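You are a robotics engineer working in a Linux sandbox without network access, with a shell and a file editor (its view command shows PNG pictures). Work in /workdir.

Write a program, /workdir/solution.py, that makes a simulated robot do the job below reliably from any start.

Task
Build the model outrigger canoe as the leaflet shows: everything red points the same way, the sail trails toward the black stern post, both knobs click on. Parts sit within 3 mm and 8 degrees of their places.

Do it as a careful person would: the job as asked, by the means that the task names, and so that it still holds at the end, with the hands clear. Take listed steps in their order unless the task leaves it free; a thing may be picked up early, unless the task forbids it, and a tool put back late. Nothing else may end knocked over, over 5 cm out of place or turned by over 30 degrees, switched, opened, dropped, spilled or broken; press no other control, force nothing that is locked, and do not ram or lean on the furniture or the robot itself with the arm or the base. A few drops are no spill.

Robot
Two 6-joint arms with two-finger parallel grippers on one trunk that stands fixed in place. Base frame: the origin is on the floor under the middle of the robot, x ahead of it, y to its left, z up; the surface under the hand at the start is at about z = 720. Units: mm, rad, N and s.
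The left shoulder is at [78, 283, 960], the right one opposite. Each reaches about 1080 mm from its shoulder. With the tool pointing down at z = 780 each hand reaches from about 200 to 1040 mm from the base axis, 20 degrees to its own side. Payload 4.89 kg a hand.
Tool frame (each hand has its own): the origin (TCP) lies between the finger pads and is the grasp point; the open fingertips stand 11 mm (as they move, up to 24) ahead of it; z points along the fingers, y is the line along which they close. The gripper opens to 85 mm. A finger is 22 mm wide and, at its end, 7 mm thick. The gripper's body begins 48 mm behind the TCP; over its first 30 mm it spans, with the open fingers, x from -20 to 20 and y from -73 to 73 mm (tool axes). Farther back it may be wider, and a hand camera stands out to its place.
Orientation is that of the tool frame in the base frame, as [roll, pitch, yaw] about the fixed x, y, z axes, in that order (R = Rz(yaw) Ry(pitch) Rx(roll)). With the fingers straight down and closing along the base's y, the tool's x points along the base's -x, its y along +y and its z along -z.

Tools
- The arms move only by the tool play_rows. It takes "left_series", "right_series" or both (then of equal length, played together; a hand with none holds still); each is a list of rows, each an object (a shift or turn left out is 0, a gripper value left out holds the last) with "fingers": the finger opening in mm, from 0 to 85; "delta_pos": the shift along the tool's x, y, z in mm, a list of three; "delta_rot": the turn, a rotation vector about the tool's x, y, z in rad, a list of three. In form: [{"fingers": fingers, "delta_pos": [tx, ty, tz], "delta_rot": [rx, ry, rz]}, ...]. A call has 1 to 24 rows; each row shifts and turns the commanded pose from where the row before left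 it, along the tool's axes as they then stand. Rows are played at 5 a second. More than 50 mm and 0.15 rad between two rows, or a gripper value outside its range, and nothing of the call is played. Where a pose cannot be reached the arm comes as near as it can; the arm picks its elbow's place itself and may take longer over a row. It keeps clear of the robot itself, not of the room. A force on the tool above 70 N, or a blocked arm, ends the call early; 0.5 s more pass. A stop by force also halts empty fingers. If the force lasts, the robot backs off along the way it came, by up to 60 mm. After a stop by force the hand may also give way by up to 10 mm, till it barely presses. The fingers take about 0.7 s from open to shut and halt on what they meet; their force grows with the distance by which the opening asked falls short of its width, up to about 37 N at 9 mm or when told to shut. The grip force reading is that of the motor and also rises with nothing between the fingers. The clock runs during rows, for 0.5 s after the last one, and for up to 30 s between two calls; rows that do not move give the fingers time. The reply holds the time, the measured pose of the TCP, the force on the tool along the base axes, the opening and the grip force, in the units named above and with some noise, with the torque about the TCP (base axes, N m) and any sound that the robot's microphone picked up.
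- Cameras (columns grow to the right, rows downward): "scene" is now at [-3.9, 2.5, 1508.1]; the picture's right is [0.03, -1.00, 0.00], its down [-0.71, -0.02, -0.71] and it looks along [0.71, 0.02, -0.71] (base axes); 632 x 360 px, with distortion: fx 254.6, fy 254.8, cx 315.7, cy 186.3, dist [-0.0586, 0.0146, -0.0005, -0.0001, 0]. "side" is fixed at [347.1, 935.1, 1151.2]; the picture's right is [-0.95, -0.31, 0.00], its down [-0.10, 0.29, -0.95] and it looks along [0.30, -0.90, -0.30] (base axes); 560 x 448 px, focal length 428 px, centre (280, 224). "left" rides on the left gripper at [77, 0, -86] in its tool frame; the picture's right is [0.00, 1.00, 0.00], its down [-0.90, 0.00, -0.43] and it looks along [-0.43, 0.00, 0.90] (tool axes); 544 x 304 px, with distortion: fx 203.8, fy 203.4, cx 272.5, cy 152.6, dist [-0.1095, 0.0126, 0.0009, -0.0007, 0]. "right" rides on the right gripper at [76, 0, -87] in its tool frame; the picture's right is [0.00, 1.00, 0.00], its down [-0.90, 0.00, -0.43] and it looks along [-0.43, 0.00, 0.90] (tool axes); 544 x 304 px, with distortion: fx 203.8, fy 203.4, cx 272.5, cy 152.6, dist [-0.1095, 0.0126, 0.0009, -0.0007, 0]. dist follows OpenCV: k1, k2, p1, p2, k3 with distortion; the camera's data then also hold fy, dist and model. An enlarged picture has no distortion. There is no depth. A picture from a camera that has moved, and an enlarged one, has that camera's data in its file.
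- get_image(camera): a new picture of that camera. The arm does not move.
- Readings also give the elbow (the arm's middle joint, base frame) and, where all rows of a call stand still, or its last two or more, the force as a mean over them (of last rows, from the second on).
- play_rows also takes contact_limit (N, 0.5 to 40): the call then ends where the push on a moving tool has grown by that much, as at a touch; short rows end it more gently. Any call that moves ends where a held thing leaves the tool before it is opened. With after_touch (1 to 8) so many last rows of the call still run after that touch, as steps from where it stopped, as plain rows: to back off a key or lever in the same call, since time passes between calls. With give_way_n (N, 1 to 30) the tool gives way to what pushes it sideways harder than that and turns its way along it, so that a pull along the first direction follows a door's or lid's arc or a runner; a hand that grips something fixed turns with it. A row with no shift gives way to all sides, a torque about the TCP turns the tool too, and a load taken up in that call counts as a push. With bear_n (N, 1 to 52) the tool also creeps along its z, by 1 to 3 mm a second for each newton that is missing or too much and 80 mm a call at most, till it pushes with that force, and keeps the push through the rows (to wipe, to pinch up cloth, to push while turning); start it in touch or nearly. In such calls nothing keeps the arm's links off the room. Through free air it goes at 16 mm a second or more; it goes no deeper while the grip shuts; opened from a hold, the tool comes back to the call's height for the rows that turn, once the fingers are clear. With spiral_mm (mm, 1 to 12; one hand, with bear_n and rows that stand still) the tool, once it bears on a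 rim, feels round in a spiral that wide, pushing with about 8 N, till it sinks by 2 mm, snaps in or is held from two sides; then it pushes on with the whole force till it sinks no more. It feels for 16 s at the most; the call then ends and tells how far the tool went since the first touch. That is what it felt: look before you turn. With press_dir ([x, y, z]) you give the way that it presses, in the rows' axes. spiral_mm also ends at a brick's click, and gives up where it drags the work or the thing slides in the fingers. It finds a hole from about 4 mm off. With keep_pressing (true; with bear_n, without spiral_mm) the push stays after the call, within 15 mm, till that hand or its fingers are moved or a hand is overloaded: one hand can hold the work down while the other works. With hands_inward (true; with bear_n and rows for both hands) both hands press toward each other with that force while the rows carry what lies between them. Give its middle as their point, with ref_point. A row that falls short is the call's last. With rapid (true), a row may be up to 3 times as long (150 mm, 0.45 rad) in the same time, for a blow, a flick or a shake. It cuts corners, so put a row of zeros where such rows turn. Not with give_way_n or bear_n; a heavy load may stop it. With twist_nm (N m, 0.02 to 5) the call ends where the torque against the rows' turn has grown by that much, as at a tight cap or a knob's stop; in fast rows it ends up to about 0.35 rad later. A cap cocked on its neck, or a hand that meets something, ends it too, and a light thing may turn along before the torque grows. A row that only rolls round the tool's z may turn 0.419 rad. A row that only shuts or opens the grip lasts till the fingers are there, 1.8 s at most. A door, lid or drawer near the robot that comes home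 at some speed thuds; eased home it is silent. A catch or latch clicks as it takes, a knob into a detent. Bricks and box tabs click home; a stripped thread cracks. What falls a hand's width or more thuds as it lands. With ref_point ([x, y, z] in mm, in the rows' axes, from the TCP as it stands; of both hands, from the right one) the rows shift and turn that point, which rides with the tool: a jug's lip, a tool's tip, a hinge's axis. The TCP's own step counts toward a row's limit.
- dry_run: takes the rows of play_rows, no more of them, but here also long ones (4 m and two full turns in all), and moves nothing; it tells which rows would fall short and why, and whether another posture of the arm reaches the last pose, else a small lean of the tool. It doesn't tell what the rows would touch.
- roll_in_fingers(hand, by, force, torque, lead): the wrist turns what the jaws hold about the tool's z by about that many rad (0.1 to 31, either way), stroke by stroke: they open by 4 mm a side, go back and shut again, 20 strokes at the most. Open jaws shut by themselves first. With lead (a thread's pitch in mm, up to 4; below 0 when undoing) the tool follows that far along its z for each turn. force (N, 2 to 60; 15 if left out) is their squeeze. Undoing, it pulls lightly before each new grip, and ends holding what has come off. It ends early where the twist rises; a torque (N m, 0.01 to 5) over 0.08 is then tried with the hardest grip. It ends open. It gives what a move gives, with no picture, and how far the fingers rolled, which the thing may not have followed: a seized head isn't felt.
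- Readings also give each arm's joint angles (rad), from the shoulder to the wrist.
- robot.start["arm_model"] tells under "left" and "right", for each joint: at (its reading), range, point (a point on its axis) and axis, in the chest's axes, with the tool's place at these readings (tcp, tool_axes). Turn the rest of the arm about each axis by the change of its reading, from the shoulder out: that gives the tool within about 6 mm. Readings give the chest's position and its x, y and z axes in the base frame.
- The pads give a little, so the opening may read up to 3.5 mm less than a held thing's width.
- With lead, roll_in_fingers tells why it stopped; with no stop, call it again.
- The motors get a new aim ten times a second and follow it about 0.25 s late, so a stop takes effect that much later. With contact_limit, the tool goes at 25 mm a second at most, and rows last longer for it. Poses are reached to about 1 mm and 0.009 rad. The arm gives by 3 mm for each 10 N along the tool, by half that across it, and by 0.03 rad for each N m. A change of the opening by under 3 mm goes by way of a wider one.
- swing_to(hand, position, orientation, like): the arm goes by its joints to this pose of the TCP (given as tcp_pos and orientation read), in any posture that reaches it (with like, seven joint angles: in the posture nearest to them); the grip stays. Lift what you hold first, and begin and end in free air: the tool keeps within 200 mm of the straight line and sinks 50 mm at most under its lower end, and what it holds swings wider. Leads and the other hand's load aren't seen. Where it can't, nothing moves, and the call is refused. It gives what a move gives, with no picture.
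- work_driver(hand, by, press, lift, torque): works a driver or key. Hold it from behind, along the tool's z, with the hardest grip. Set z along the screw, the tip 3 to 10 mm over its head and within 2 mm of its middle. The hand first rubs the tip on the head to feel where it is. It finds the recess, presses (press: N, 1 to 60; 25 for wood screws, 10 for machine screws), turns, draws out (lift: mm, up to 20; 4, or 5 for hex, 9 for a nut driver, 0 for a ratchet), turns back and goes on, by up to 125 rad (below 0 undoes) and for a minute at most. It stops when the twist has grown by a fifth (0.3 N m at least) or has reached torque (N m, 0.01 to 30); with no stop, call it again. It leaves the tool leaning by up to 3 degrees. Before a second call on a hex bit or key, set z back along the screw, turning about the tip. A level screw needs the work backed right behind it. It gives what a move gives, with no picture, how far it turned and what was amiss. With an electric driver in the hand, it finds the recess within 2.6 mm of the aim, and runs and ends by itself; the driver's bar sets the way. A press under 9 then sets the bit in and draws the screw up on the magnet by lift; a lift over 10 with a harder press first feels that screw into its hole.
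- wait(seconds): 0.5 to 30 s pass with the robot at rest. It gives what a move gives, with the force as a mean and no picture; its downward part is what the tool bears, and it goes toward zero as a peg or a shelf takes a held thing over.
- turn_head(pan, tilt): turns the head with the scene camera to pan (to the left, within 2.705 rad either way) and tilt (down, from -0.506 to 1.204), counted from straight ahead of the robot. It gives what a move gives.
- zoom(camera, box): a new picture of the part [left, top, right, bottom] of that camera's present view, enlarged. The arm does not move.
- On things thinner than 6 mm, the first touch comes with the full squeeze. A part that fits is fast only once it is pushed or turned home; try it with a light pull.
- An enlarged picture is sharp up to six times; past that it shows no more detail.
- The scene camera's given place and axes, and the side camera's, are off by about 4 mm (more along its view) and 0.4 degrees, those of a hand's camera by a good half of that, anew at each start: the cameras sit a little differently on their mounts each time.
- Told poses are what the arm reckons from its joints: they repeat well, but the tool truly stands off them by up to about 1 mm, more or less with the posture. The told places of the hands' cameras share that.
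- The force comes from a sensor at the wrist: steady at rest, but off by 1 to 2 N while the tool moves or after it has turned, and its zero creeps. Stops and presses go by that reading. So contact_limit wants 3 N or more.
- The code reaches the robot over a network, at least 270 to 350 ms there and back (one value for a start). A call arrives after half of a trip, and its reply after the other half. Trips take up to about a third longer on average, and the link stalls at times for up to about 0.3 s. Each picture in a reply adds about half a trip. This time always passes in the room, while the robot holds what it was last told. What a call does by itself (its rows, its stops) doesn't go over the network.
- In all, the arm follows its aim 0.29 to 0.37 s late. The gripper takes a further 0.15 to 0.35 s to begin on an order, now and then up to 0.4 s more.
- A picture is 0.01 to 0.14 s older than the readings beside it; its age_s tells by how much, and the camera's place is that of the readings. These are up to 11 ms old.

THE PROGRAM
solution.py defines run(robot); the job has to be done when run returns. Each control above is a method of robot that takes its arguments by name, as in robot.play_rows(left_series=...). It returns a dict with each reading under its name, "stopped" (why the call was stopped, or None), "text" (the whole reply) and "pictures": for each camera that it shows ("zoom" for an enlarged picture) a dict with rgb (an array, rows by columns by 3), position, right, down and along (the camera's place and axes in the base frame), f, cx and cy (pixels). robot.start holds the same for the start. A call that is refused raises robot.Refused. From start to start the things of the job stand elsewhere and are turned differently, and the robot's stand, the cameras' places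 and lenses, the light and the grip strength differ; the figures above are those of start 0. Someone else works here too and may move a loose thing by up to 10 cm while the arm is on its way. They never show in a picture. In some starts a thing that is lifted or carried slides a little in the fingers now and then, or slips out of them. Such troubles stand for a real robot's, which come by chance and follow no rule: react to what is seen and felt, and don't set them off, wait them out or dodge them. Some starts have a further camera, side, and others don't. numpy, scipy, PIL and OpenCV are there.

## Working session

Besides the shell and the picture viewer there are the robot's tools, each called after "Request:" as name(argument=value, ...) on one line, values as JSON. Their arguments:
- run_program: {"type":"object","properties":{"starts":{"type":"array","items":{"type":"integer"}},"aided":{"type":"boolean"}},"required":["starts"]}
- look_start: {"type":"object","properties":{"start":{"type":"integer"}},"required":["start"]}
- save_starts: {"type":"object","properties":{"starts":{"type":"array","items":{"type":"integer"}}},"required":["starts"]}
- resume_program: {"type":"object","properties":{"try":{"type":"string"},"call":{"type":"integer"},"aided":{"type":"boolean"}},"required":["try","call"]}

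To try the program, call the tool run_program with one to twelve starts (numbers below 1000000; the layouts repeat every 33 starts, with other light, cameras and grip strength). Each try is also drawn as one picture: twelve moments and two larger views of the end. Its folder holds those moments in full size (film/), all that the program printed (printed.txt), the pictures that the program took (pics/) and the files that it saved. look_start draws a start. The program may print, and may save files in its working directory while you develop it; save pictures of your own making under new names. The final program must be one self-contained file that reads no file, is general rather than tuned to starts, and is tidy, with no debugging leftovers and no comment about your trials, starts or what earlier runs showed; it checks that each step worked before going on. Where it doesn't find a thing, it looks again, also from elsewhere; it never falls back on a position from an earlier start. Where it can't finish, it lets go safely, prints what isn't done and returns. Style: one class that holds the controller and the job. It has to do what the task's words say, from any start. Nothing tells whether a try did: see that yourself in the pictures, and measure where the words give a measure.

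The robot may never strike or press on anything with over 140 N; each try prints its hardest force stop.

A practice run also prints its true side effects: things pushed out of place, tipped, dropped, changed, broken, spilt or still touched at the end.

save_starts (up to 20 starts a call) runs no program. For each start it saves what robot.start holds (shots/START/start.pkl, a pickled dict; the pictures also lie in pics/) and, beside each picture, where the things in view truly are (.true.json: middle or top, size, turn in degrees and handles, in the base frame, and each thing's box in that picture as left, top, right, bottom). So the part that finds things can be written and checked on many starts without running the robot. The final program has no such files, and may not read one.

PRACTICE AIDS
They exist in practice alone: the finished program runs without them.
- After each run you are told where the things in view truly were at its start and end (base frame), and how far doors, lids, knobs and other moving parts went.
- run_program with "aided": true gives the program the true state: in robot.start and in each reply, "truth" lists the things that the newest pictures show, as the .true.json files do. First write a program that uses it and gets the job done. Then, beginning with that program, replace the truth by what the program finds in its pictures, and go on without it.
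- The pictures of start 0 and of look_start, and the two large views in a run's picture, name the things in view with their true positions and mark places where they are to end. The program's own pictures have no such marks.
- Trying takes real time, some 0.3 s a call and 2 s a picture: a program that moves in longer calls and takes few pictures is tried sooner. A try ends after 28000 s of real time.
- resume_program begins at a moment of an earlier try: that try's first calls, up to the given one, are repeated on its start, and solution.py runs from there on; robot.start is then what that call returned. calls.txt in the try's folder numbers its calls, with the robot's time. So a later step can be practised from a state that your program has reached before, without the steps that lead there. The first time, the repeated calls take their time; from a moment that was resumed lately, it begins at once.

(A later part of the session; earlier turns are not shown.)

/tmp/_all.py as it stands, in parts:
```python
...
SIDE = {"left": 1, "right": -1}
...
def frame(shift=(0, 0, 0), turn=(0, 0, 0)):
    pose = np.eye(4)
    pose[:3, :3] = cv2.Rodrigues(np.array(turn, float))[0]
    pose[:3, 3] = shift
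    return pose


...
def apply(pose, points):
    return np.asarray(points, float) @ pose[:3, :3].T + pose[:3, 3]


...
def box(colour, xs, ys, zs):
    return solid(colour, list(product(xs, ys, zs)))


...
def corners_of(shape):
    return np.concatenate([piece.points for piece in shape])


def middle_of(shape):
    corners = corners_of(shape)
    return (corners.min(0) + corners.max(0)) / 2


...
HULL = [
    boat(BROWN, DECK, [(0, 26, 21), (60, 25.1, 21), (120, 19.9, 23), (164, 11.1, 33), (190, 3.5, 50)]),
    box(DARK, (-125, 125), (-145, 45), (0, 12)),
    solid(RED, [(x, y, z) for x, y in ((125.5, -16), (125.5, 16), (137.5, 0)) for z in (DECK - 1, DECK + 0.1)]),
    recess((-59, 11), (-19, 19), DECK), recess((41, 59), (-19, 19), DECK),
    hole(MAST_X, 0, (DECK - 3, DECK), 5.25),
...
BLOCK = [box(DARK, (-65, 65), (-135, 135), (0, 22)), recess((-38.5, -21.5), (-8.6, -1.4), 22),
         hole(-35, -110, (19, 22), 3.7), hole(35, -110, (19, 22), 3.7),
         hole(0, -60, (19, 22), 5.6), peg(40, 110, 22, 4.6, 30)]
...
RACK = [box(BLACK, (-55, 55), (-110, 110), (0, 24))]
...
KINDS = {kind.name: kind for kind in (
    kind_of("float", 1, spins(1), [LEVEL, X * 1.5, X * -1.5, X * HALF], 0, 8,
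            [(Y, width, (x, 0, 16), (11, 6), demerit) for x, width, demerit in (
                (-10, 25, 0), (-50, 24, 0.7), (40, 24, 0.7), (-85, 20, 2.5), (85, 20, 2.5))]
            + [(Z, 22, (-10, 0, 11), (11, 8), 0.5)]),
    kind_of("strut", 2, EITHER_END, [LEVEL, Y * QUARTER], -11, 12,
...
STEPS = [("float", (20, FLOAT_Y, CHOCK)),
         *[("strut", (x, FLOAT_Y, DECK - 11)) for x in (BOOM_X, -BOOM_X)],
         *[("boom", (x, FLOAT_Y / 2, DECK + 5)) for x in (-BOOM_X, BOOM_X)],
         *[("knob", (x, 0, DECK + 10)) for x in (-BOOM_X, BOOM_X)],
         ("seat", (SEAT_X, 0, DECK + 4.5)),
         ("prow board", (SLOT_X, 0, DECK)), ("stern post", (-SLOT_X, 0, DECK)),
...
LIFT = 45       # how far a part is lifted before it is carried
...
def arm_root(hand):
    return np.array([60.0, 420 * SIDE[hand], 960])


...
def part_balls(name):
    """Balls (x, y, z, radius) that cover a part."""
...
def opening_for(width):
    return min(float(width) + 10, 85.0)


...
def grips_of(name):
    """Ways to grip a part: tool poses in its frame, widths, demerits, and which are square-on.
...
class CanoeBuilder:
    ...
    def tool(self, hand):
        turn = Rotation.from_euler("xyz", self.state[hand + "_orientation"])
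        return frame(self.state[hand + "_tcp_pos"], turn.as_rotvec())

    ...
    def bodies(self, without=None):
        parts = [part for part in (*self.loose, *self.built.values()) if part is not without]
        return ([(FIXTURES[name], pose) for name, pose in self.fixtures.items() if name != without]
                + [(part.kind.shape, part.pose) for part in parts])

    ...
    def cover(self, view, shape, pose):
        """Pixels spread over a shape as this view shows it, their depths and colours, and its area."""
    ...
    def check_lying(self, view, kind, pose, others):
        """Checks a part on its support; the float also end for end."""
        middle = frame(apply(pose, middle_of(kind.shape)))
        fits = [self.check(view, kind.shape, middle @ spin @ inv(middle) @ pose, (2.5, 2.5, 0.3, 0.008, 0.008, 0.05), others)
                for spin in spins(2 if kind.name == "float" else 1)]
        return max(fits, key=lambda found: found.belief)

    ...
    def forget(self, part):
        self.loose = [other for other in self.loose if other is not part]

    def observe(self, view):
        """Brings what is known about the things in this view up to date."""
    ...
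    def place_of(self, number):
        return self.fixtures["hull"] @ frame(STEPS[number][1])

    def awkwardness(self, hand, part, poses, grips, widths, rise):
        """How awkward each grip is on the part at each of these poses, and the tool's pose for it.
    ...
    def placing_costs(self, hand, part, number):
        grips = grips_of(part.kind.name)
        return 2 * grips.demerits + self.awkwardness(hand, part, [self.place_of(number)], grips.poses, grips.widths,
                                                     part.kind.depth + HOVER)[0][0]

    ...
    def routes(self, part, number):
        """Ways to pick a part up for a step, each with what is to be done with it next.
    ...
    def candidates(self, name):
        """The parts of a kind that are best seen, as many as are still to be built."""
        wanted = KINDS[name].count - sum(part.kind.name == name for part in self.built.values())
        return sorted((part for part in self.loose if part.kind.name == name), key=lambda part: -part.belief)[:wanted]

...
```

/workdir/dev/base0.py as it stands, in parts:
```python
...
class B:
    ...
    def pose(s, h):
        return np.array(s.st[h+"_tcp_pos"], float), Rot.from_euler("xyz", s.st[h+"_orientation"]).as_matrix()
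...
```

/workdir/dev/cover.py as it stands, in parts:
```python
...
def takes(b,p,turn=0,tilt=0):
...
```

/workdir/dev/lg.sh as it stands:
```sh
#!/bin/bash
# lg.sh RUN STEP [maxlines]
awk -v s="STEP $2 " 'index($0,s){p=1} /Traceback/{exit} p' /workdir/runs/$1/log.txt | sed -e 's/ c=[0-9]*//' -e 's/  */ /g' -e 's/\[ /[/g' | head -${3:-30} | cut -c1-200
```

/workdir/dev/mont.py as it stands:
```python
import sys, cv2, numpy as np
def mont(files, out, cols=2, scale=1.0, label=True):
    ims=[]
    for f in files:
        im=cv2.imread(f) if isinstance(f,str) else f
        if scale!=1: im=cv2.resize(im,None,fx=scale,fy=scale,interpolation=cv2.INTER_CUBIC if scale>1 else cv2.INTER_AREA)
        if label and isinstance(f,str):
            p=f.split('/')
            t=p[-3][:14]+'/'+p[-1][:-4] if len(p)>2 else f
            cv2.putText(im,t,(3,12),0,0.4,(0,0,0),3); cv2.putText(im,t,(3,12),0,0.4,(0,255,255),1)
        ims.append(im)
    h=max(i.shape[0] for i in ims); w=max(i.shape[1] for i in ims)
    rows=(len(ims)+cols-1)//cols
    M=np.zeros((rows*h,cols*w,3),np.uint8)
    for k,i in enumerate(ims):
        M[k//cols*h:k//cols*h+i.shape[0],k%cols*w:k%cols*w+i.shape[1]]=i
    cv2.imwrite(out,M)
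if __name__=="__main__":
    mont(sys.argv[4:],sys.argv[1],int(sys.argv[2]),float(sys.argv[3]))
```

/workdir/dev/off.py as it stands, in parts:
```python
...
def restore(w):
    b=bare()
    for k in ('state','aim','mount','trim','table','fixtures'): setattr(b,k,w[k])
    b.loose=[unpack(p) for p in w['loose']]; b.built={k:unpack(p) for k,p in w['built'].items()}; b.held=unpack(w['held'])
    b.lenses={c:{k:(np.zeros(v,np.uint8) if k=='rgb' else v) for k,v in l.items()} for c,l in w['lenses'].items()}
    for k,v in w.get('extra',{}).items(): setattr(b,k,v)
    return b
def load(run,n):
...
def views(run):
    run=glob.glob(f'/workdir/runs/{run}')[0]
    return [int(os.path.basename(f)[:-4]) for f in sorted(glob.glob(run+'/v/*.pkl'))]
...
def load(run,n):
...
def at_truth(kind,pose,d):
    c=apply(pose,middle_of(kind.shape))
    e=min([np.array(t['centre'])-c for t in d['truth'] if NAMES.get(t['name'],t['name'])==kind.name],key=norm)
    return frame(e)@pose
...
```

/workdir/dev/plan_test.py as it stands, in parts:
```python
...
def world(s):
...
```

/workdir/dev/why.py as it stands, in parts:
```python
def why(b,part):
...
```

```bash
cd /workdir && cat > /tmp/a.py <<'E'
__name__='x'
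exec(open('/workdir/dev/plan_test.py').read()); exec(open('/workdir/dev/why.py').read())
rows=[]
for s in range(20):
    b=world(s); H=b.fixtures['hull']
    if 'block' not in b.fixtures: b.fixtures['block']=H@frame((-315,-40,0))
    for p in b.loose:
        C=apply(p.pose,corners_of(p.kind.shape))
        if C[:,2].min()>722: continue
        m=apply(p.pose,middle_of(p.kind.shape)); C[:,2]=725
        g={}
        for n,sh in (('stand',[HULL[1]]),('hull',[box(0,(-190,190),(-26,26),(0,50))]),('block',BLOCK[:1]),('rack',RACK),('leaflet',[box(0,(-210,210),(0,193),(0,50))])):
            P=b.fixtures['hull' if n=='stand' else n]; L=apply(inv(P),C)
            g[n]=norm(L-np.clip(L,sh[0].low,sh[0].high),axis=1).min()
        g['part']=min(cdist(C[:,:2],apply(q.pose,part_balls(q.kind.name)[:,:3])[:,:2]).min() for q in b.loose if q is not p)
        rows.append((s,p.kind.name,m[0],m[1],np.hypot(m[0],m[1]),min(norm((m-arm_root(h))[:2]) for h in SIDE),*g.values()))
for k,n in enumerate(['x','y','r','root','stand','hull','block','rack','leaflet','part']):
    v=sorted(rows,key=lambda r:r[k+2]); f=lambda r:'%d%s:%d'%(r[0],r[1][:2],r[k+2])
    print(n,[f(r) for r in v[:7]],[f(r) for r in v[-7:]] if k<4 else '')
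for run,n in (('013_start19',2),('013_start12',8),('013_start4',8)):
    b=restore(pickle.load(open(f'/workdir/runs/{run}/v/step{n}.w','rb')))
    p=b.candidates(STEPS[n][0])[0]; P=inv(b.fixtures['hull'])@p.pose; print(run,P[:3,3],P[:3,0],P[:3,2])
    for b.girth in (1,.85): why(b,p)
E
python3 /tmp/a.py
```

```text
x ['13bo:417', '6st:463', '0pr:473', '10pr:480', '2st:487', '9pr:493', '13pr:493'] ['0st:1023', '5fl:1038', '14se:1041', '19st:1044', '3fl:1046', '5kn:1054', '15se:1075']
y ['4kn:-557', '11fl:-498', '4fl:-491', '13fl:-481', '7kn:-443', '13kn:-443', '16fl:-442'] ['15pr:424', '18st:427', '19st:432', '6st:446', '17pr:446', '2st:472', '2st:485']
r ['13bo:465', '0pr:534', '6st:536', '10se:543', '7kn:545', '10pr:545', '11se:547'] ['0st:1075', '14se:1078', '15se:1098', '3fl:1100', '5kn:1106', '19st:1112', '5fl:1123']
root ['13bo:415', '6st:429', '2st:430', '9pr:433', '13pr:438', '0pr:447', '13bo:447'] ['5fl:978', '19st:984', '3fl:989', '14se:990', '4pr:995', '5kn:997', '15se:1033']
stand ['17bo:14', '6bo:15', '6se:16', '4kn:18', '11kn:19', '15bo:19', '1st:21'] 
hull ['5pr:12', '13st:18', '6bo:23', '0se:24', '9bo:24', '15bo:25', '12pr:26'] 
block ['6pr:0', '12pr:0', '14st:0', '16pr:0', '17pr:11', '14pr:14', '2pr:22'] 
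rack ['8bo:21', '14kn:22', '4kn:23', '0fl:25', '5fl:26', '16fl:26', '1fl:27'] 
leaflet ['16kn:0', '13kn:13', '16se:14', '0bo:15', '9st:17', '4pr:18', '15kn:23'] 
part ['12pr:21', '3bo:22', '11st:24', '11pr:24', '1se:25', '1bo:26', '3kn:26'] 
013_start19 [-311.91  161.9    22.86] [0.06 1.   0.  ] [-0. -0.  1.]
left [('reach[2]', 1401, 0), ('sail:arm sail:hand', 219, -9), ('reach[2 5]', 89, 0), ('reach[5]', 63, 0), ('reach[2 3]', 42, 0), ('sail:hand', 40, -1), ('mast:arm stern post:arm sail:hand', 22, -12), ('block:hand mast:arm stern post:arm stern post:hand sail:arm sail:hand', 19, -41), ('stern post:hand sail:arm sail:hand', 15, -33), ('mast:arm stern post:hand sail:arm sail:hand', 14, -44), ('block:hand sail:arm sail:hand', 14, -34), ('block:hand mast:arm sail:arm sail:hand', 11, -36)]
right [('reach[2]', 1784, 0), ('reach[2 5]', 166, 0), ('reach[2 3]', 42, 0)]
left [('reach[2]', 1401, 0), ('sail:arm sail:hand', 217, -4), ('reach[2 5]', 89, 0), ('reach[5]', 63, 0), ('sail:hand', 42, -2), ('reach[2 3]', 42, 0), ('stern post:hand sail:arm sail:hand', 15, -37), ('mast:arm sail:hand', 15, -12), ('block:hand mast:arm stern post:arm stern post:hand sail:arm sail:hand', 14, -40), ('block:hand mast:arm sail:arm sail:hand', 13, -27), ('block:hand sail:arm sail:hand', 11, -27), ('stern post:arm sail:hand', 10, -6)]
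right [('reach[2]', 1784, 0), ('reach[2 5]', 166, 0), ('reach[2 3]', 42, 0)]
013_start12 [-249.03  -35.07    6.14] [-0.17  0.99  0.  ] [0.99 0.17 0.01]
left [('sail:arm sail:hand', 12, -8), ('hull:hand sail:arm', 6, -22), ('block:hand sail:arm sail:hand', 4, -44), ('hull:hand block:hand sail:arm sail:hand', 4, -6), ('block:hand sail:hand', 4, -11), ('block:hand sail:hand mast:arm', 3, -10), ('block:hand stern post:hand sail:arm sail:hand', 2, -42), ('sail:arm', 2, -20), ('hull:hand sail:arm knob:hand', 2, -34), ('hull:hand sail:arm boom:hand knob:hand', 2, -27), ('hull:hand boom:hand knob:arm knob:hand', 2, -28), ('hull:arm hull:hand boom:arm boom:hand knob:arm knob:hand seat:arm', 2, -43)]
right [('reach[2]', 29, 0), ('hull:hand', 6, -10), ('block:hand sail:hand', 6, -9), ('sail:hand', 2, -3), ('hull:hand knob:hand', 2, -27), ('hull:hand boom:hand knob:hand', 2, -27), ('hull:hand boom:hand knob:arm knob:hand', 2, -28), ('hull:arm hull:hand boom:arm boom:hand boom:arm knob:arm knob:hand knob:arm seat:arm', 2, -43), ('hull:hand block:hand sail:arm sail:hand', 2, -16), ('block:hand sail:hand boom:arm', 1, -11), ('reach[2 3]', 1, 0)]
left [('sail:arm sail:hand', 9, -11), ('hull:hand sail:arm', 7, -14), ('sail:hand', 4, -4), ('block:hand sail:hand', 4, -8), ('block:hand', 4, -2), ('sail:arm', 3, -11), ('block:hand sail:hand mast:arm', 3, -7), ('block:hand stern post:hand sail:arm sail:hand', 2, -34), ('block:hand sail:arm sail:hand', 2, -36), ('hull:hand sail:arm boom:hand knob:hand', 2, -23), ('hull:arm hull:hand boom:arm boom:hand knob:arm knob:hand', 2, -36), ('hull:hand block:hand', 2, -5)]
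right [('reach[2]', 29, 0), ('hull:hand', 8, -6), ('block:hand sail:hand', 6, -7), ('hull:hand boom:hand knob:hand', 3, -23), ('hull:arm hull:hand boom:arm boom:hand boom:arm knob:arm knob:hand knob:arm seat:arm', 2, -36), ('hull:hand block:hand sail:hand', 2, -14), ('sail:hand', 1, -3), ('', 1, 0), ('hull:hand knob:hand', 1, -23), ('block:hand sail:hand boom:arm', 1, -5), ('reach[2 3]', 1, 0)]
013_start4 [-141.29   81.42    6.19] [-1.   -0.02  0.  ] [-0.02  1.    0.  ]
left [('reach[2]', 49, 0), ('hull:hand stern post:arm', 2, -22), ('hull:hand sail:arm', 2, -9), ('reach[2 3]', 2, 0), ('hull:arm hull:hand block:arm stern post:arm mast:arm', 1, -58), ('hull:arm hull:hand stern post:arm mast:arm', 1, -30)]
right [('reach[2]', 51, 0), ('hull:arm hull:hand float:arm strut:arm boom:arm', 2, -34), ('hull:hand', 2, -15), ('reach[2 3]', 2, 0)]
left [('reach[2]', 49, 0), ('hull:hand stern post:arm', 2, -13), ('hull:hand', 2, -5), ('reach[2 3]', 2, 0), ('hull:arm hull:hand block:arm stern post:arm mast:arm', 1, -49), ('hull:hand stern post:arm mast:arm', 1, -21)]
right [('reach[2]', 51, 0), ('hull:hand', 2, -8), ('reach[2 3]', 2, 0), ('hull:arm hull:hand float:arm strut:arm boom:arm', 1, -44), ('hull:hand strut:arm boom:arm', 1, -26)]
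```

```bash
cd /workdir && cat > dev/cover2.py <<'E'
"synthetic layouts: which relaxations give a take"
_m=__name__; __name__='x'
exec(open('/workdir/dev/cover.py').read())
import copy
_W={}
def wcopy(s):
    if s not in _W:
        b=world(s); H=b.fixtures['hull']
        if 'block' not in b.fixtures: b.fixtures['block']=H@frame((-315,-40,0))
        _W[s]=b
    b=copy.copy(_W[s]); b.loose=[copy.copy(p) for p in b.loose]; b.built={}; b.fixtures=dict(b.fixtures); b.girth=1.0; return b
def sample2(seed):
    rng=np.random.default_rng(seed)
    while True:
        s,k=int(rng.integers(20)),int(rng.integers(9)); b=wcopy(s); H=b.fixtures['hull']
        c=b.candidates(STEPS[k][0])
        if not c: continue
        p=c[0]; b.forget(p); left=p.kind.name in('strut','prow board')
        for _ in range(200):
            q=apply(H,(rng.uniform(-445,116 if p.kind.name=='strut' else -100) if left else rng.uniform(-36 if p.kind.name!='float' else 300,445),rng.uniform(-325,290),0))
            P=frame(q,Z*rng.uniform(0,7))@p.kind.rests[0]
            if not(417<q[0]<1075 and norm(q[:2])<1123): continue
            C=apply(P,np.r_[corners_of(p.kind.shape),part_balls(p.kind.name)[:,:3]]); C[:,2]=725; ok=True
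            for n,sh,g in (('hull',HULL[1],14),('hull',box(0,(-190,190),(-26,26),(0,50)),12),('block',BLOCK[0],1),('rack',RACK[0],21),('leaflet',box(0,(-210,210),(0,193),(0,50)),13)):
                L=apply(inv(b.fixtures[n]),C); ok&=norm(L-np.clip(L,sh.low,sh.high),axis=1).min()>g
            if ok and min(cdist(C[:,:2],apply(o.pose,part_balls(o.kind.name)[:,:3])[:,:2]).min() for o in b.loose)>21:
                for j in range(k):
                    c=b.candidates(STEPS[j][0])
                    if c: b.forget(c[0])
                    b.built[j]=SimpleNamespace(kind=KINDS[STEPS[j][0]],pose=b.place_of(j))
                p.pose=P; b.loose.append(p); return s,k,b,p
if _m=='__main__':
  n=0
  for seed in range(int(sys.argv[1]),int(sys.argv[2])):
    s,k,b,p=sample2(seed)
    if takes(b,p): n+=1; continue
    r=''; rd=len(p.kind.same)>2
    for b.girth in (1,.85):
        r+=' '+'.G'[takes(b,p)]+'.t'[not rd and any(takes(b,p,t) for t in (.2,-.2,.4,-.4))]+'.T'[not rd and any(takes(b,p,t) for t in (.6,-.6,.8,-.8))]+'.L'[any(takes(b,p,0,t) for t in (.2,-.2))]+'.B'[not rd and any(takes(b,p,u,t) for t in (.2,-.2) for u in (.3,-.3,.6,-.6))]
    b.girth=1; L=b.loose; b.loose=[q for q in L if q.kind.name!='sail']; r+=' '+'.S'[takes(b,p)]; b.loose=L; b.built={}; r+='.E'[takes(b,p)]
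    m=apply(p.pose,middle_of(p.kind.shape))
    print(seed,s,p.kind.name[:5],apply(inv(b.fixtures['hull']),m)[:2].round(),int(min(norm((m-arm_root(h))[:2]) for h in SIDE)),r,flush=True)
  print('plain ok',n)
E
(python3 dev/cover2.py 0 450 > /tmp/c1.txt 2>&1 &  python3 dev/cover2.py 450 900 > /tmp/c2.txt 2>&1; wait); cat /tmp/c1.txt /tmp/c2.txt
```

```text
44 13 strut [-354.  202.] 889  ...L. ...L. S.
74 3 prow  [-349.  181.] 957  .tTLB .tTLB S.
101 6 prow  [-321.  158.] 886  .tTLB .tTLB S.
142 0 float [412. 234.] 961  ..TL. ..TL. ..
176 4 prow  [-319.   72.] 925  .t.LB .tTLB S.
201 5 prow  [-444.  157.] 981  .tTLB .tTLB S.
218 11 prow  [-385.  262.] 1000  .tT.. .tT.. S.
220 15 prow  [-383.  226.] 951  .tTLB GtTLB S.
243 18 boom [387. 182.] 958  .tTLB .tTLB ..
249 14 prow  [-200.   43.] 842  ....B GtTLB S.
268 13 prow  [-264.  237.] 941  ..T.B ..T.B S.
280 7 prow  [-262.  216.] 959  .t... .tT.. ..
328 5 prow  [-312.  148.] 983  .tT.B .tT.B S.
333 6 prow  [-331.  203.] 930  .tT.B .tT.B S.
336 7 prow  [-331.  267.] 999  .tT.. .tT.. S.
373 11 prow  [-261.  163.] 934  ...L. .tTLB S.
386 6 strut [-237.  152.] 891  ...L. G..L. S.
410 7 boom [387. 201.] 925  .tTLB .tTLB ..
plain ok 432
465 5 prow  [-388.  113.] 940  .tTLB .tTLB S.
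494 11 prow  [-276.  231.] 994  ..T.. ..T.. ..
499 15 prow  [-319.  264.] 989  .tTLB .tTLB S.
511 15 prow  [-274.  193.] 920  .tTLB GtTLB S.
551 3 prow  [-370.  155.] 930  ..TLB .tTLB S.
584 6 prow  [-263.  133.] 868  ...L. ...L. S.
615 16 prow  [-307.  164.] 900  .t.LB Gt.LB S.
703 19 boom [367. 152.] 984  .tTLB .tTLB ..
728 14 prow  [-311.  210.] 989  ..T.B ..T.B S.
758 14 prow  [-310.  130.] 909  .tT.B GtTLB S.
771 10 boom [427. 287.] 963  .tTLB .tTLB ..
821 4 prow  [-296.  113.] 972  .tTLB GtTLB S.
884 9 boom [340. 272.] 951  .tTLB GtTLB ..
885 5 prow  [-243.   31.] 880  .tT.B GtTLB S.
plain ok 436
```

```bash
cd /workdir && cat > dev/rests.py <<'E'
"routes for every rest of every part in free space"
_k=__name__; __name__='x'
exec(open('/workdir/dev/cover2.py').read())
def setup(s,k):
    b=wcopy(s)
    for j in range(k):
        c=b.candidates(STEPS[j][0])
        if c: b.forget(c[0])
        b.built[j]=SimpleNamespace(kind=KINDS[STEPS[j][0]],pose=b.place_of(j))
    return b,b.candidates(STEPS[k][0])[0]
def tell(b,R):
    if not R: return 'NONE'
    r=min(R,key=lambda r:r.cost)
    return '%s%s%s %.0f/%d/%d'%(r.hand[0],'' if not r.change else '*' if r.change==b.set_down else '>','~' if r.opening>opening_for(r.width) else '',r.cost,np.degrees(np.arccos(min(1,-r.tool[2,2]))),r.width)
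if _k=='__main__':
  s=int(sys.argv[1])
  for k in map(int,sys.argv[2:]):
    for i,rest in enumerate(KINDS[STEPS[k][0]].rests):
        out=[]; t0=time.time()
        for a in (0.3,1.9,3.4,5):
            b,p=setup(s,k); b.loose=[q for q in b.loose if q is p or q.pose[2,3]>724.5 and q.kind.name in('mast','sail','stern post')]
            p.pose=b.fixtures['hull']@frame((-150 if k in(1,2,8,9,10,11) else 200,-270,0),Z*a)@rest
            out.append(tell(b,b.routes(p,k)))
        print(STEPS[k][0],i,out,'%.1fs'%((time.time()-t0)/4),flush=True)
E
(python3 dev/rests.py 5 0 1 3 5 7 > /tmp/c1.txt 2>&1 &  python3 dev/rests.py 5 8 9 10 11 > /tmp/c2.txt 2>&1; wait); cat /tmp/c1.txt /tmp/c2.txt
```

```text
float 0 ['r 1/0/25', 'r 1/0/25', 'r 1/0/25', 'r 1/0/25'] 0.3s
float 1 ['l> 13/10/22', 'l> 13/10/22', 'r> 13/10/22', 'r> 13/10/22'] 0.9s
float 2 ['r> 13/10/22', 'r> 13/10/22', 'r> 13/10/22', 'l> 13/10/22'] 0.9s
float 3 ['r> 16/19/24', 'r> 16/20/24', 'l> 15/29/24', 'r> 16/19/24'] 0.9s
strut 0 ['r 3/0/15', 'r 3/0/15', 'r 3/0/15', 'r 3/0/15'] 1.3s
strut 1 ['l 8/59/15', 'l 8/49/15', 'l 8/59/15', 'l 9/49/15'] 1.0s
boom 0 ['l 2/0/14', 'l 1/0/14', 'l 2/0/14', 'l 1/0/14'] 0.3s
boom 1 ['l> 15/0/10', 'r> 15/0/10', 'r> 15/0/10', 'r> 15/0/10'] 0.8s
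knob 0 ['l 2/9/19', 'l 2/10/19', 'l 2/10/19', 'l 2/9/19'] 0.3s
knob 1 ['r 6/59/19', 'r 6/40/19', 'r 6/39/19', 'l 6/39/19'] 0.2s
knob 2 ['NONE', 'NONE', 'NONE', 'NONE'] 2.0s
seat 0 ['r 5/9/62', 'r 5/10/62', 'r 5/9/62', 'r 5/9/62'] 0.2s
seat 1 ['r 5/59/62', 'r 8/49/62', 'r 5/59/62', 'l 6/49/62'] 0.1s
prow board 0 ['l> 14/0/15', 'l> 14/0/15', 'l> 14/0/15', 'l> 14/0/15'] 0.8s
prow board 1 ['l 12/40/76', 'r 11/40/76', 'r 11/40/76', 'r 10/40/76'] 0.5s
prow board 2 ['r 4/22/12', 'r 5/22/12', 'r 4/22/12', 'r 4/22/12'] 0.1s
prow board 3 ['l> 18/25/12', 'l> 18/25/12', 'l> 18/25/12', 'l> 18/25/12'] 0.9s
stern post 0 ['l> 21/30/22', 'l> 21/30/22', 'l> 21/30/22', 'l> 21/30/22'] 1.5s
stern post 1 ['l 7/19/22', 'l 7/20/22', 'l 7/19/22', 'l 7/19/22'] 0.1s
mast 0 ['l 7/20/10', 'l 7/20/10', 'l 7/20/10', 'l 7/20/10'] 0.5s
sail 0 ['l> 18/31/18', 'l> 15/1/18', 'l> 14/1/18', 'l> 14/1/18'] 0.9s
sail 1 ['l 6/31/18', 'r 6/31/18', 'l 7/31/18', 'l 6/31/18'] 0.1s
```

```bash
cd /workdir && bash dev/lg.sh 013_start33 5 30 | grep -v "^ off\| hand "; cat > /tmp/a.py <<'E'
exec(open('/workdir/dev/off.py').read()); exec(open('/workdir/dev/why.py').read())
run='013_start33'; V=views(run); print(V[-5:])
b,v,d=load(run,V[-1]); b.observe(v)
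for p in b.candidates('knob'):
    print(p.pose.round(3),p.belief,b.table, apply(p.pose,corners_of(p.kind.shape))[:,2].min())
    g=grips_of('knob')
    for hand in SIDE:
        t=b.awkwardness(hand,p,[p.pose],g.poses,g.widths,LIFT)[0][0]; q=b.placing_costs(hand,p,len(b.built))
        print(hand,np.isfinite(t).sum(),np.isfinite(q).sum(),np.isfinite(t+q).sum())
        print(' take',sorted({round(np.degrees(np.arccos(-a))) for a in g.poses[np.isfinite(t)&(g.widths==19),2,2]}),' put',sorted({round(np.degrees(np.arccos(-a))) for a in g.poses[np.isfinite(q)&(g.widths==19),2,2]}))
print([t for t in d['truth'] if 'knob' in t['name']])
E
python3 /tmp/a.py
```

```text
[123 t=302] STEP 5 knob
[126 t=309] PICK knob right cost 2.2 None w 19 tilt 10 at [866.1 -271.8 728.8] b 0.94 err [-0.9 0.2 0.8]
[129 t=316] grasped right w 18.8 miss [-0.3,0.3,0.1] [0.0,0.1,0.0]° F [0.3, 0.2, 0.4]
 [132] stopped: stopped in row 10 (right hand): the held thing left the tool; the commanded pose is now the measured one
[135 t=330] inspected [839. 22. 740.] missing ['knob']
[138 t=338] PICK knob right cost 2.4 None w 19 tilt 10 at [864.8 -88.1 728.6] b 0.90 err [-0.2 -0.1 0.6]
[141 t=345] grasped right w 18.8 miss [0.6,0.1,0.9] [0.2,0.1,-0.2]° F [-0.3, -0.5, -0.1]
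 [148] heard snap
[152 t=364] VERIFY True [0.0,0.3,0.0] [0.1,-0.1,-0.1]° b 0.77 seen 1.00 goal-truth [-0.5 -0.3 -0. ] yaw 38 tilt 0 | hull [0.1,0.1,-0.1] s0.67
[152 t=364] STEP 6 knob
[154 t=372] inspected [877. -171. 730.] missing []
[154 t=372] TROUBLE no grip reaches the knob ['build', 'approach']
[156 t=380] inspected [877. -172. 730.] missing []
[156 t=380] TROUBLE no grip reaches the knob ['build', 'approach']
[146, 149, 152, 154, 156]
[[   0.01   -0.93    0.38  874.35]
 [   0.01    0.38    0.93 -179.43]
 [  -1.      0.      0.01  730.08]
 [   0.      0.      0.      1.  ]] 0.6175447637649187 720.4733453712346 720.5854087058791
left 0 60 0
 take []  put [0, 10, 20, 30, 40, 50, 60, 70]
right 70 60 0
 take [80, 90, 100, 110, 120, 130, 140]  put [0, 10, 20, 30, 40, 50, 60, 70]
[{'name': 'boom knob', 'centre': [785.0, 140.0, 807.0], 'size': [19.0, 19.0, 17.0], 'yaw': 38.0, 'tilt': 0, 'foot_top_z': [798.0, 815.0]}, {'name': 'boom knob', 'centre': [878.0, -172.0, 729.0], 'size': [19.0, 19.0, 17.0], 'yaw': 160.0, 'tilt': 87, 'foot_top_z': [716.0, 742.0]}]
```

```bash
cd /workdir && bash dev/lg.sh 013_start15 3 30 | grep -v "^ off\| hand " | tail -12; cat > dev/conf.py <<'E'
"beliefs of the target parts in the approach views, against their true error"
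exec(open('/workdir/dev/off.py').read())
for run in sys.argv[1:]:
    out=[]
    for n in views(run):
        d=pickle.load(open(f'/workdir/runs/{run}/v/{n:03d}.pkl','rb'))
        if d['stack'][-1]!='approach': continue
        b,v,d=load(run,n); tip=apply(b.tool(d['camera']),Z*60)
        p=min(b.loose,key=lambda p:norm(apply(p.pose,part_balls(p.kind.name)[:,:3])-tip,axis=1).min())
        f=b.check_lying(v,p.kind,p.pose,b.bodies(p))
        try: e=norm((at_truth(p.kind,f.pose,d)-f.pose)[:2,3])
        except Exception: e=-1
        out.append('%s %d/%d/%.1f'%(p.kind.name[:3],100*f.belief,100*f.seen,e))
    print(run,' '.join(out),flush=True)
E
(python3 dev/conf.py 013_start{15,12,2,4,5,7} > /tmp/c1.txt 2>&1 &  python3 dev/conf.py 013_start{9,19,33,41,44,49} > /tmp/c2.txt 2>&1; wait); cat /tmp/c1.txt /tmp/c2.txt
```

```text
[115 t=288] STEP 3 boom
[117 t=294] PICK boom left cost 1.4 None w 14 tilt 1 at [669.5 -156. 725. ] b 0.88 err [0.5 0. 0. ]
[120 t=300] grasped left w 13.9 miss [-0.2,0.5,-0.1] [0.2,0.1,0.0]° F [0.7, 0.0, -0.2]
[131 t=321] VERIFY True [0.7,0.0,0.6] [-0.7,0.1,0.3]° b 0.85 seen 0.96 goal-truth [-0.5 0.8 0.7] yaw 90 tilt 0 | hull [-0.2,-0.1,-0.7] s0.62
[131 t=321] STEP 4 boom
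[134 t=329] PICK boom left cost 6.3 None w 14 tilt 10 at [869.9 24.7 725.6] b 0.92 err [6.9 63.7 0.6]
[139 t=341] TROUBLE the fingers did not get hold of the boom ['build', 'pick', 'pick', 'grasp', 'grasp']
[141 t=343] PICK boom left cost 6.3 None w 14 tilt 10 at [869.9 24.7 725.6] b 0.92 err [11.9 63.7 0.6]
[146 t=356] TROUBLE the fingers did not get hold of the boom ['build', 'pick', 'pick', 'grasp', 'grasp']
013_start15 flo 95/97/1.0 str 74/100/0.5 str 54/100/0.5 boo 88/100/0.5 boo 28/100/63.1 boo 28/100/64.4
013_start12 flo 95/88/0.3 str 67/100/0.5 str 62/100/0.4 boo 87/100/0.0 boo 87/100/0.3 kno 93/100/0.6 kno 0/100/49.8 kno 91/100/0.4 kno 83/100/0.5 sea 75/100/0.3 pro 76/100/0.6 pro 72/100/0.5 pro 73/100/0.7
013_start2 flo 90/97/0.7 str 66/100/0.7 str 77/100/0.3 boo 90/100/0.6 boo 88/100/0.6 kno 86/100/0.6 kno 81/100/0.8 sea 68/100/0.2 pro 71/100/0.4 ste 69/98/0.1 mas 70/94/0.2 sai 61/100/3.1
013_start4 flo 96/95/0.3 str 69/100/0.3 str 72/100/1.2 boo 90/100/0.2 boo 91/100/0.1 kno 95/100/0.6 kno 85/81/0.2 sea 80/100/0.1 pro 64/91/1.0
013_start5 flo 95/97/0.8 str 72/100/1.1 str 71/100/0.4 boo 90/100/0.2 boo 91/100/1.2 kno 95/100/0.3 kno 92/100/1.1 sea 71/100/0.9 pro 77/95/0.7 ste 65/98/0.5 mas 94/93/0.4 sai 66/100/0.3
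013_start7 flo 95/88/0.7 str 75/100/0.9 str 62/100/1.0 boo 90/100/0.4 boo 90/100/0.6 kno 2/100/75.7 kno 93/100/0.6 kno 95/100/0.3 sea 76/100/0.8 pro 70/94/1.6 pro 67/91/1.1 pro 73/89/0.6 ste 60/98/1.5 mas 92/94/0.7 sai 25/100/0.4 sai 64/100/1.9
013_start9 flo 91/95/1.3 str 65/100/1.2 str 62/100/0.7 boo 88/100/0.3 boo 90/100/0.1 kno 90/100/0.6 kno 86/100/0.5 sea 72/100/0.4 pro 75/100/0.7 ste 73/98/1.7 mas 90/95/0.4 sai 56/100/3.1
013_start19 flo 95/96/0.5 str 70/100/0.3 str 61/100/1.2
013_start33 flo 90/96/1.2 str 71/100/0.7 str 65/100/1.8 boo 90/100/0.5 boo 86/100/0.7 kno 89/100/0.9 kno 89/100/0.2
013_start41 flo 96/91/0.4 str 68/100/0.6 str 77/100/0.6 boo 90/100/0.3 boo 90/100/0.3 kno 94/100/0.7 kno 92/100/0.1 sea 62/100/0.8 pro 77/100/0.6 ste 76/98/0.8 mas 76/94/0.4 sai 63/96/0.8
013_start44 flo 96/90/0.2 str 66/100/0.4 str 61/100/0.6 boo 89/100/0.5 boo 89/100/0.5 kno 72/100/1.1 kno 82/100/0.8
013_start49 flo 95/73/0.6 str 66/100/0.9 str 72/100/1.0 boo 87/100/0.2 boo 88/100/0.3 kno 88/100/0.5 kno 90/100/0.6 sea 58/100/0.8 pro 75/100/0.2
```

```bash
cd /workdir && grep -A9 -E "^--- (133|134|137|139) " runs/013_start44/texts.txt | grep -v "joint\|elbow\|chest\|left_" | cut -c1-260 | head -40; echo; grep -A16 -E "^--- (240|241) " runs/013_start49/texts.txt | grep -v "joint\|elbow\|chest\|left_" | cut -c1-260
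```

```text
--- 133 play_rows {} 
time_s: 303.3
--
--- 134 play_rows {'contact_limit': 12} 
time_s: 307.0
--
--- 137 play_rows {'contact_limit': 7} 
time_s: 311.6
--
--- 139 play_rows {'contact_limit': 12} 
time_s: 316.7

--- 240 play_rows {} 
time_s: 550.8
right_tcp_pos: [785.8, -201.7, 822.1]
right_orientation: [-3.14, -0.005, -3.135]
right_contact_force: [-0.1, 0.3, -0.2]
right_ft_torque: [-0.03, -0.03, -0.01]
right_grip_width: 76.2
right_gripper_force: 19.7
--
--- 241 play_rows {'contact_limit': 12} 
time_s: 554.7
right_tcp_pos: [786.1, -203.3, 801.8]
right_orientation: [-3.139, 0.0, -3.134]
right_contact_force: [0.4, -1.1, 1.7]
right_ft_torque: [0.12, -0.02, -0.02]
right_grip_width: 77.9
right_gripper_force: 20.0
```

```bash
cd /workdir && cat > dev/tx.py <<'E'
"tx.py RUN hand n...: short form of the replies"
import sys,re
T=open(f'/workdir/runs/{sys.argv[1]}/texts.txt').read().split('--- ')[1:]; h=sys.argv[2]
for n in sys.argv[3:]:
    a,_,b=n.partition('-')
    for k in range(int(a),int(b or a)+1):
        L=T[k-1].splitlines()
        if 'zoom' in L[0]: continue
        print(' '.join(re.sub(r'^\w+: ','',l) if ': ' in l and not l[0].isdigit() else l for l in L if not re.match(r'(left|right)_(joint|elbow|orient)|chest|head|'+('left' if h=='right' else 'right'),l)).replace(', ',',')[:330])
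E
python3 dev/tx.py 013_start44 right 133-134 137-139; python3 dev/tx.py 013_start49 right 240-241 245;  python3 dev/tx.py 013_start5 right 122-123
```

```text
133 play_rows {}  303.3 [785.3,-60.0,837.4] [-0.9,-0.2,0.4] [0.03,-0.12,0.01] 18.9 21.7 right joints allow a turn about the tool's z of: [2.618,-3.316]
134 play_rows {'contact_limit': 12}  307.0 [786.6,-60.2,817.9] [-2.0,-1.4,10.4] [0.0,0.05,-0.01] 18.4 21.7 right joints allow a turn about the tool's z of: [2.618,-3.316] snap
137 play_rows {'contact_limit': 7}  311.6 [785.2,-60.0,836.3] [0.1,-0.2,-0.8] [0.01,0.02,-0.02] 18.4 21.3 right joints allow a turn about the tool's z of: [2.618,-3.316] pop
138 play_rows {}  313.1 [783.2,-60.1,836.0] [0.2,-0.1,-0.4] [0.01,0.02,-0.02] 18.4 21.7 right joints allow a turn about the tool's z of: [2.618,-3.316]
139 play_rows {'contact_limit': 12}  316.7 [784.4,-59.9,814.7] [0.5,-0.4,10.4] [-0.02,-0.02,-0.01] 18.4 21.8 right joints allow a turn about the tool's z of: [2.618,-3.316] snap
240 play_rows {}  550.8 [785.8,-201.7,822.1] [-0.1,0.3,-0.2] [-0.03,-0.03,-0.01] 76.2 19.7 right joints allow a turn about the tool's z of: [2.793,-3.142]
241 play_rows {'contact_limit': 12}  554.7 [786.1,-203.3,801.8] [0.4,-1.1,1.7] [0.12,-0.02,-0.02] 77.9 20.0 right joints allow a turn about the tool's z of: [2.967,-3.142] stopped in row 14 (right hand): the force on the tool changed by as much as was asked; the commanded pose now lies on the row's line,as far along as the tool 
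245 play_rows {'contact_limit': 12}  561.9 [781.2,-202.8,806.0] [-0.4,-0.3,1.9] [0.15,0.01,-0.01] 77.9 19.8 right joints allow a turn about the tool's z of: [2.967,-2.967] stopped in row 11 (right hand): the force on the tool changed by as much as was asked; the commanded pose now lies on the row's line,as far along as the tool 
122 play_rows {}  278.7 [883.5,39.4,840.7] [-0.2,0.1,0.5] [-0.03,0.02,0.0] 18.7 43.0 right joints allow a turn about the tool's z of: [2.618,-3.316]
123 play_rows {'contact_limit': 12}  281.5 [882.4,39.8,827.0] [-0.8,-0.2,1.0] [0.08,-0.08,0.0] 18.7 42.2 right joints allow a turn about the tool's z of: [2.618,-3.316] snap stopped in row 10 (right hand): the force on the tool changed by as much as was asked; the commanded pose now lies on the row's line,as far along as the too
```

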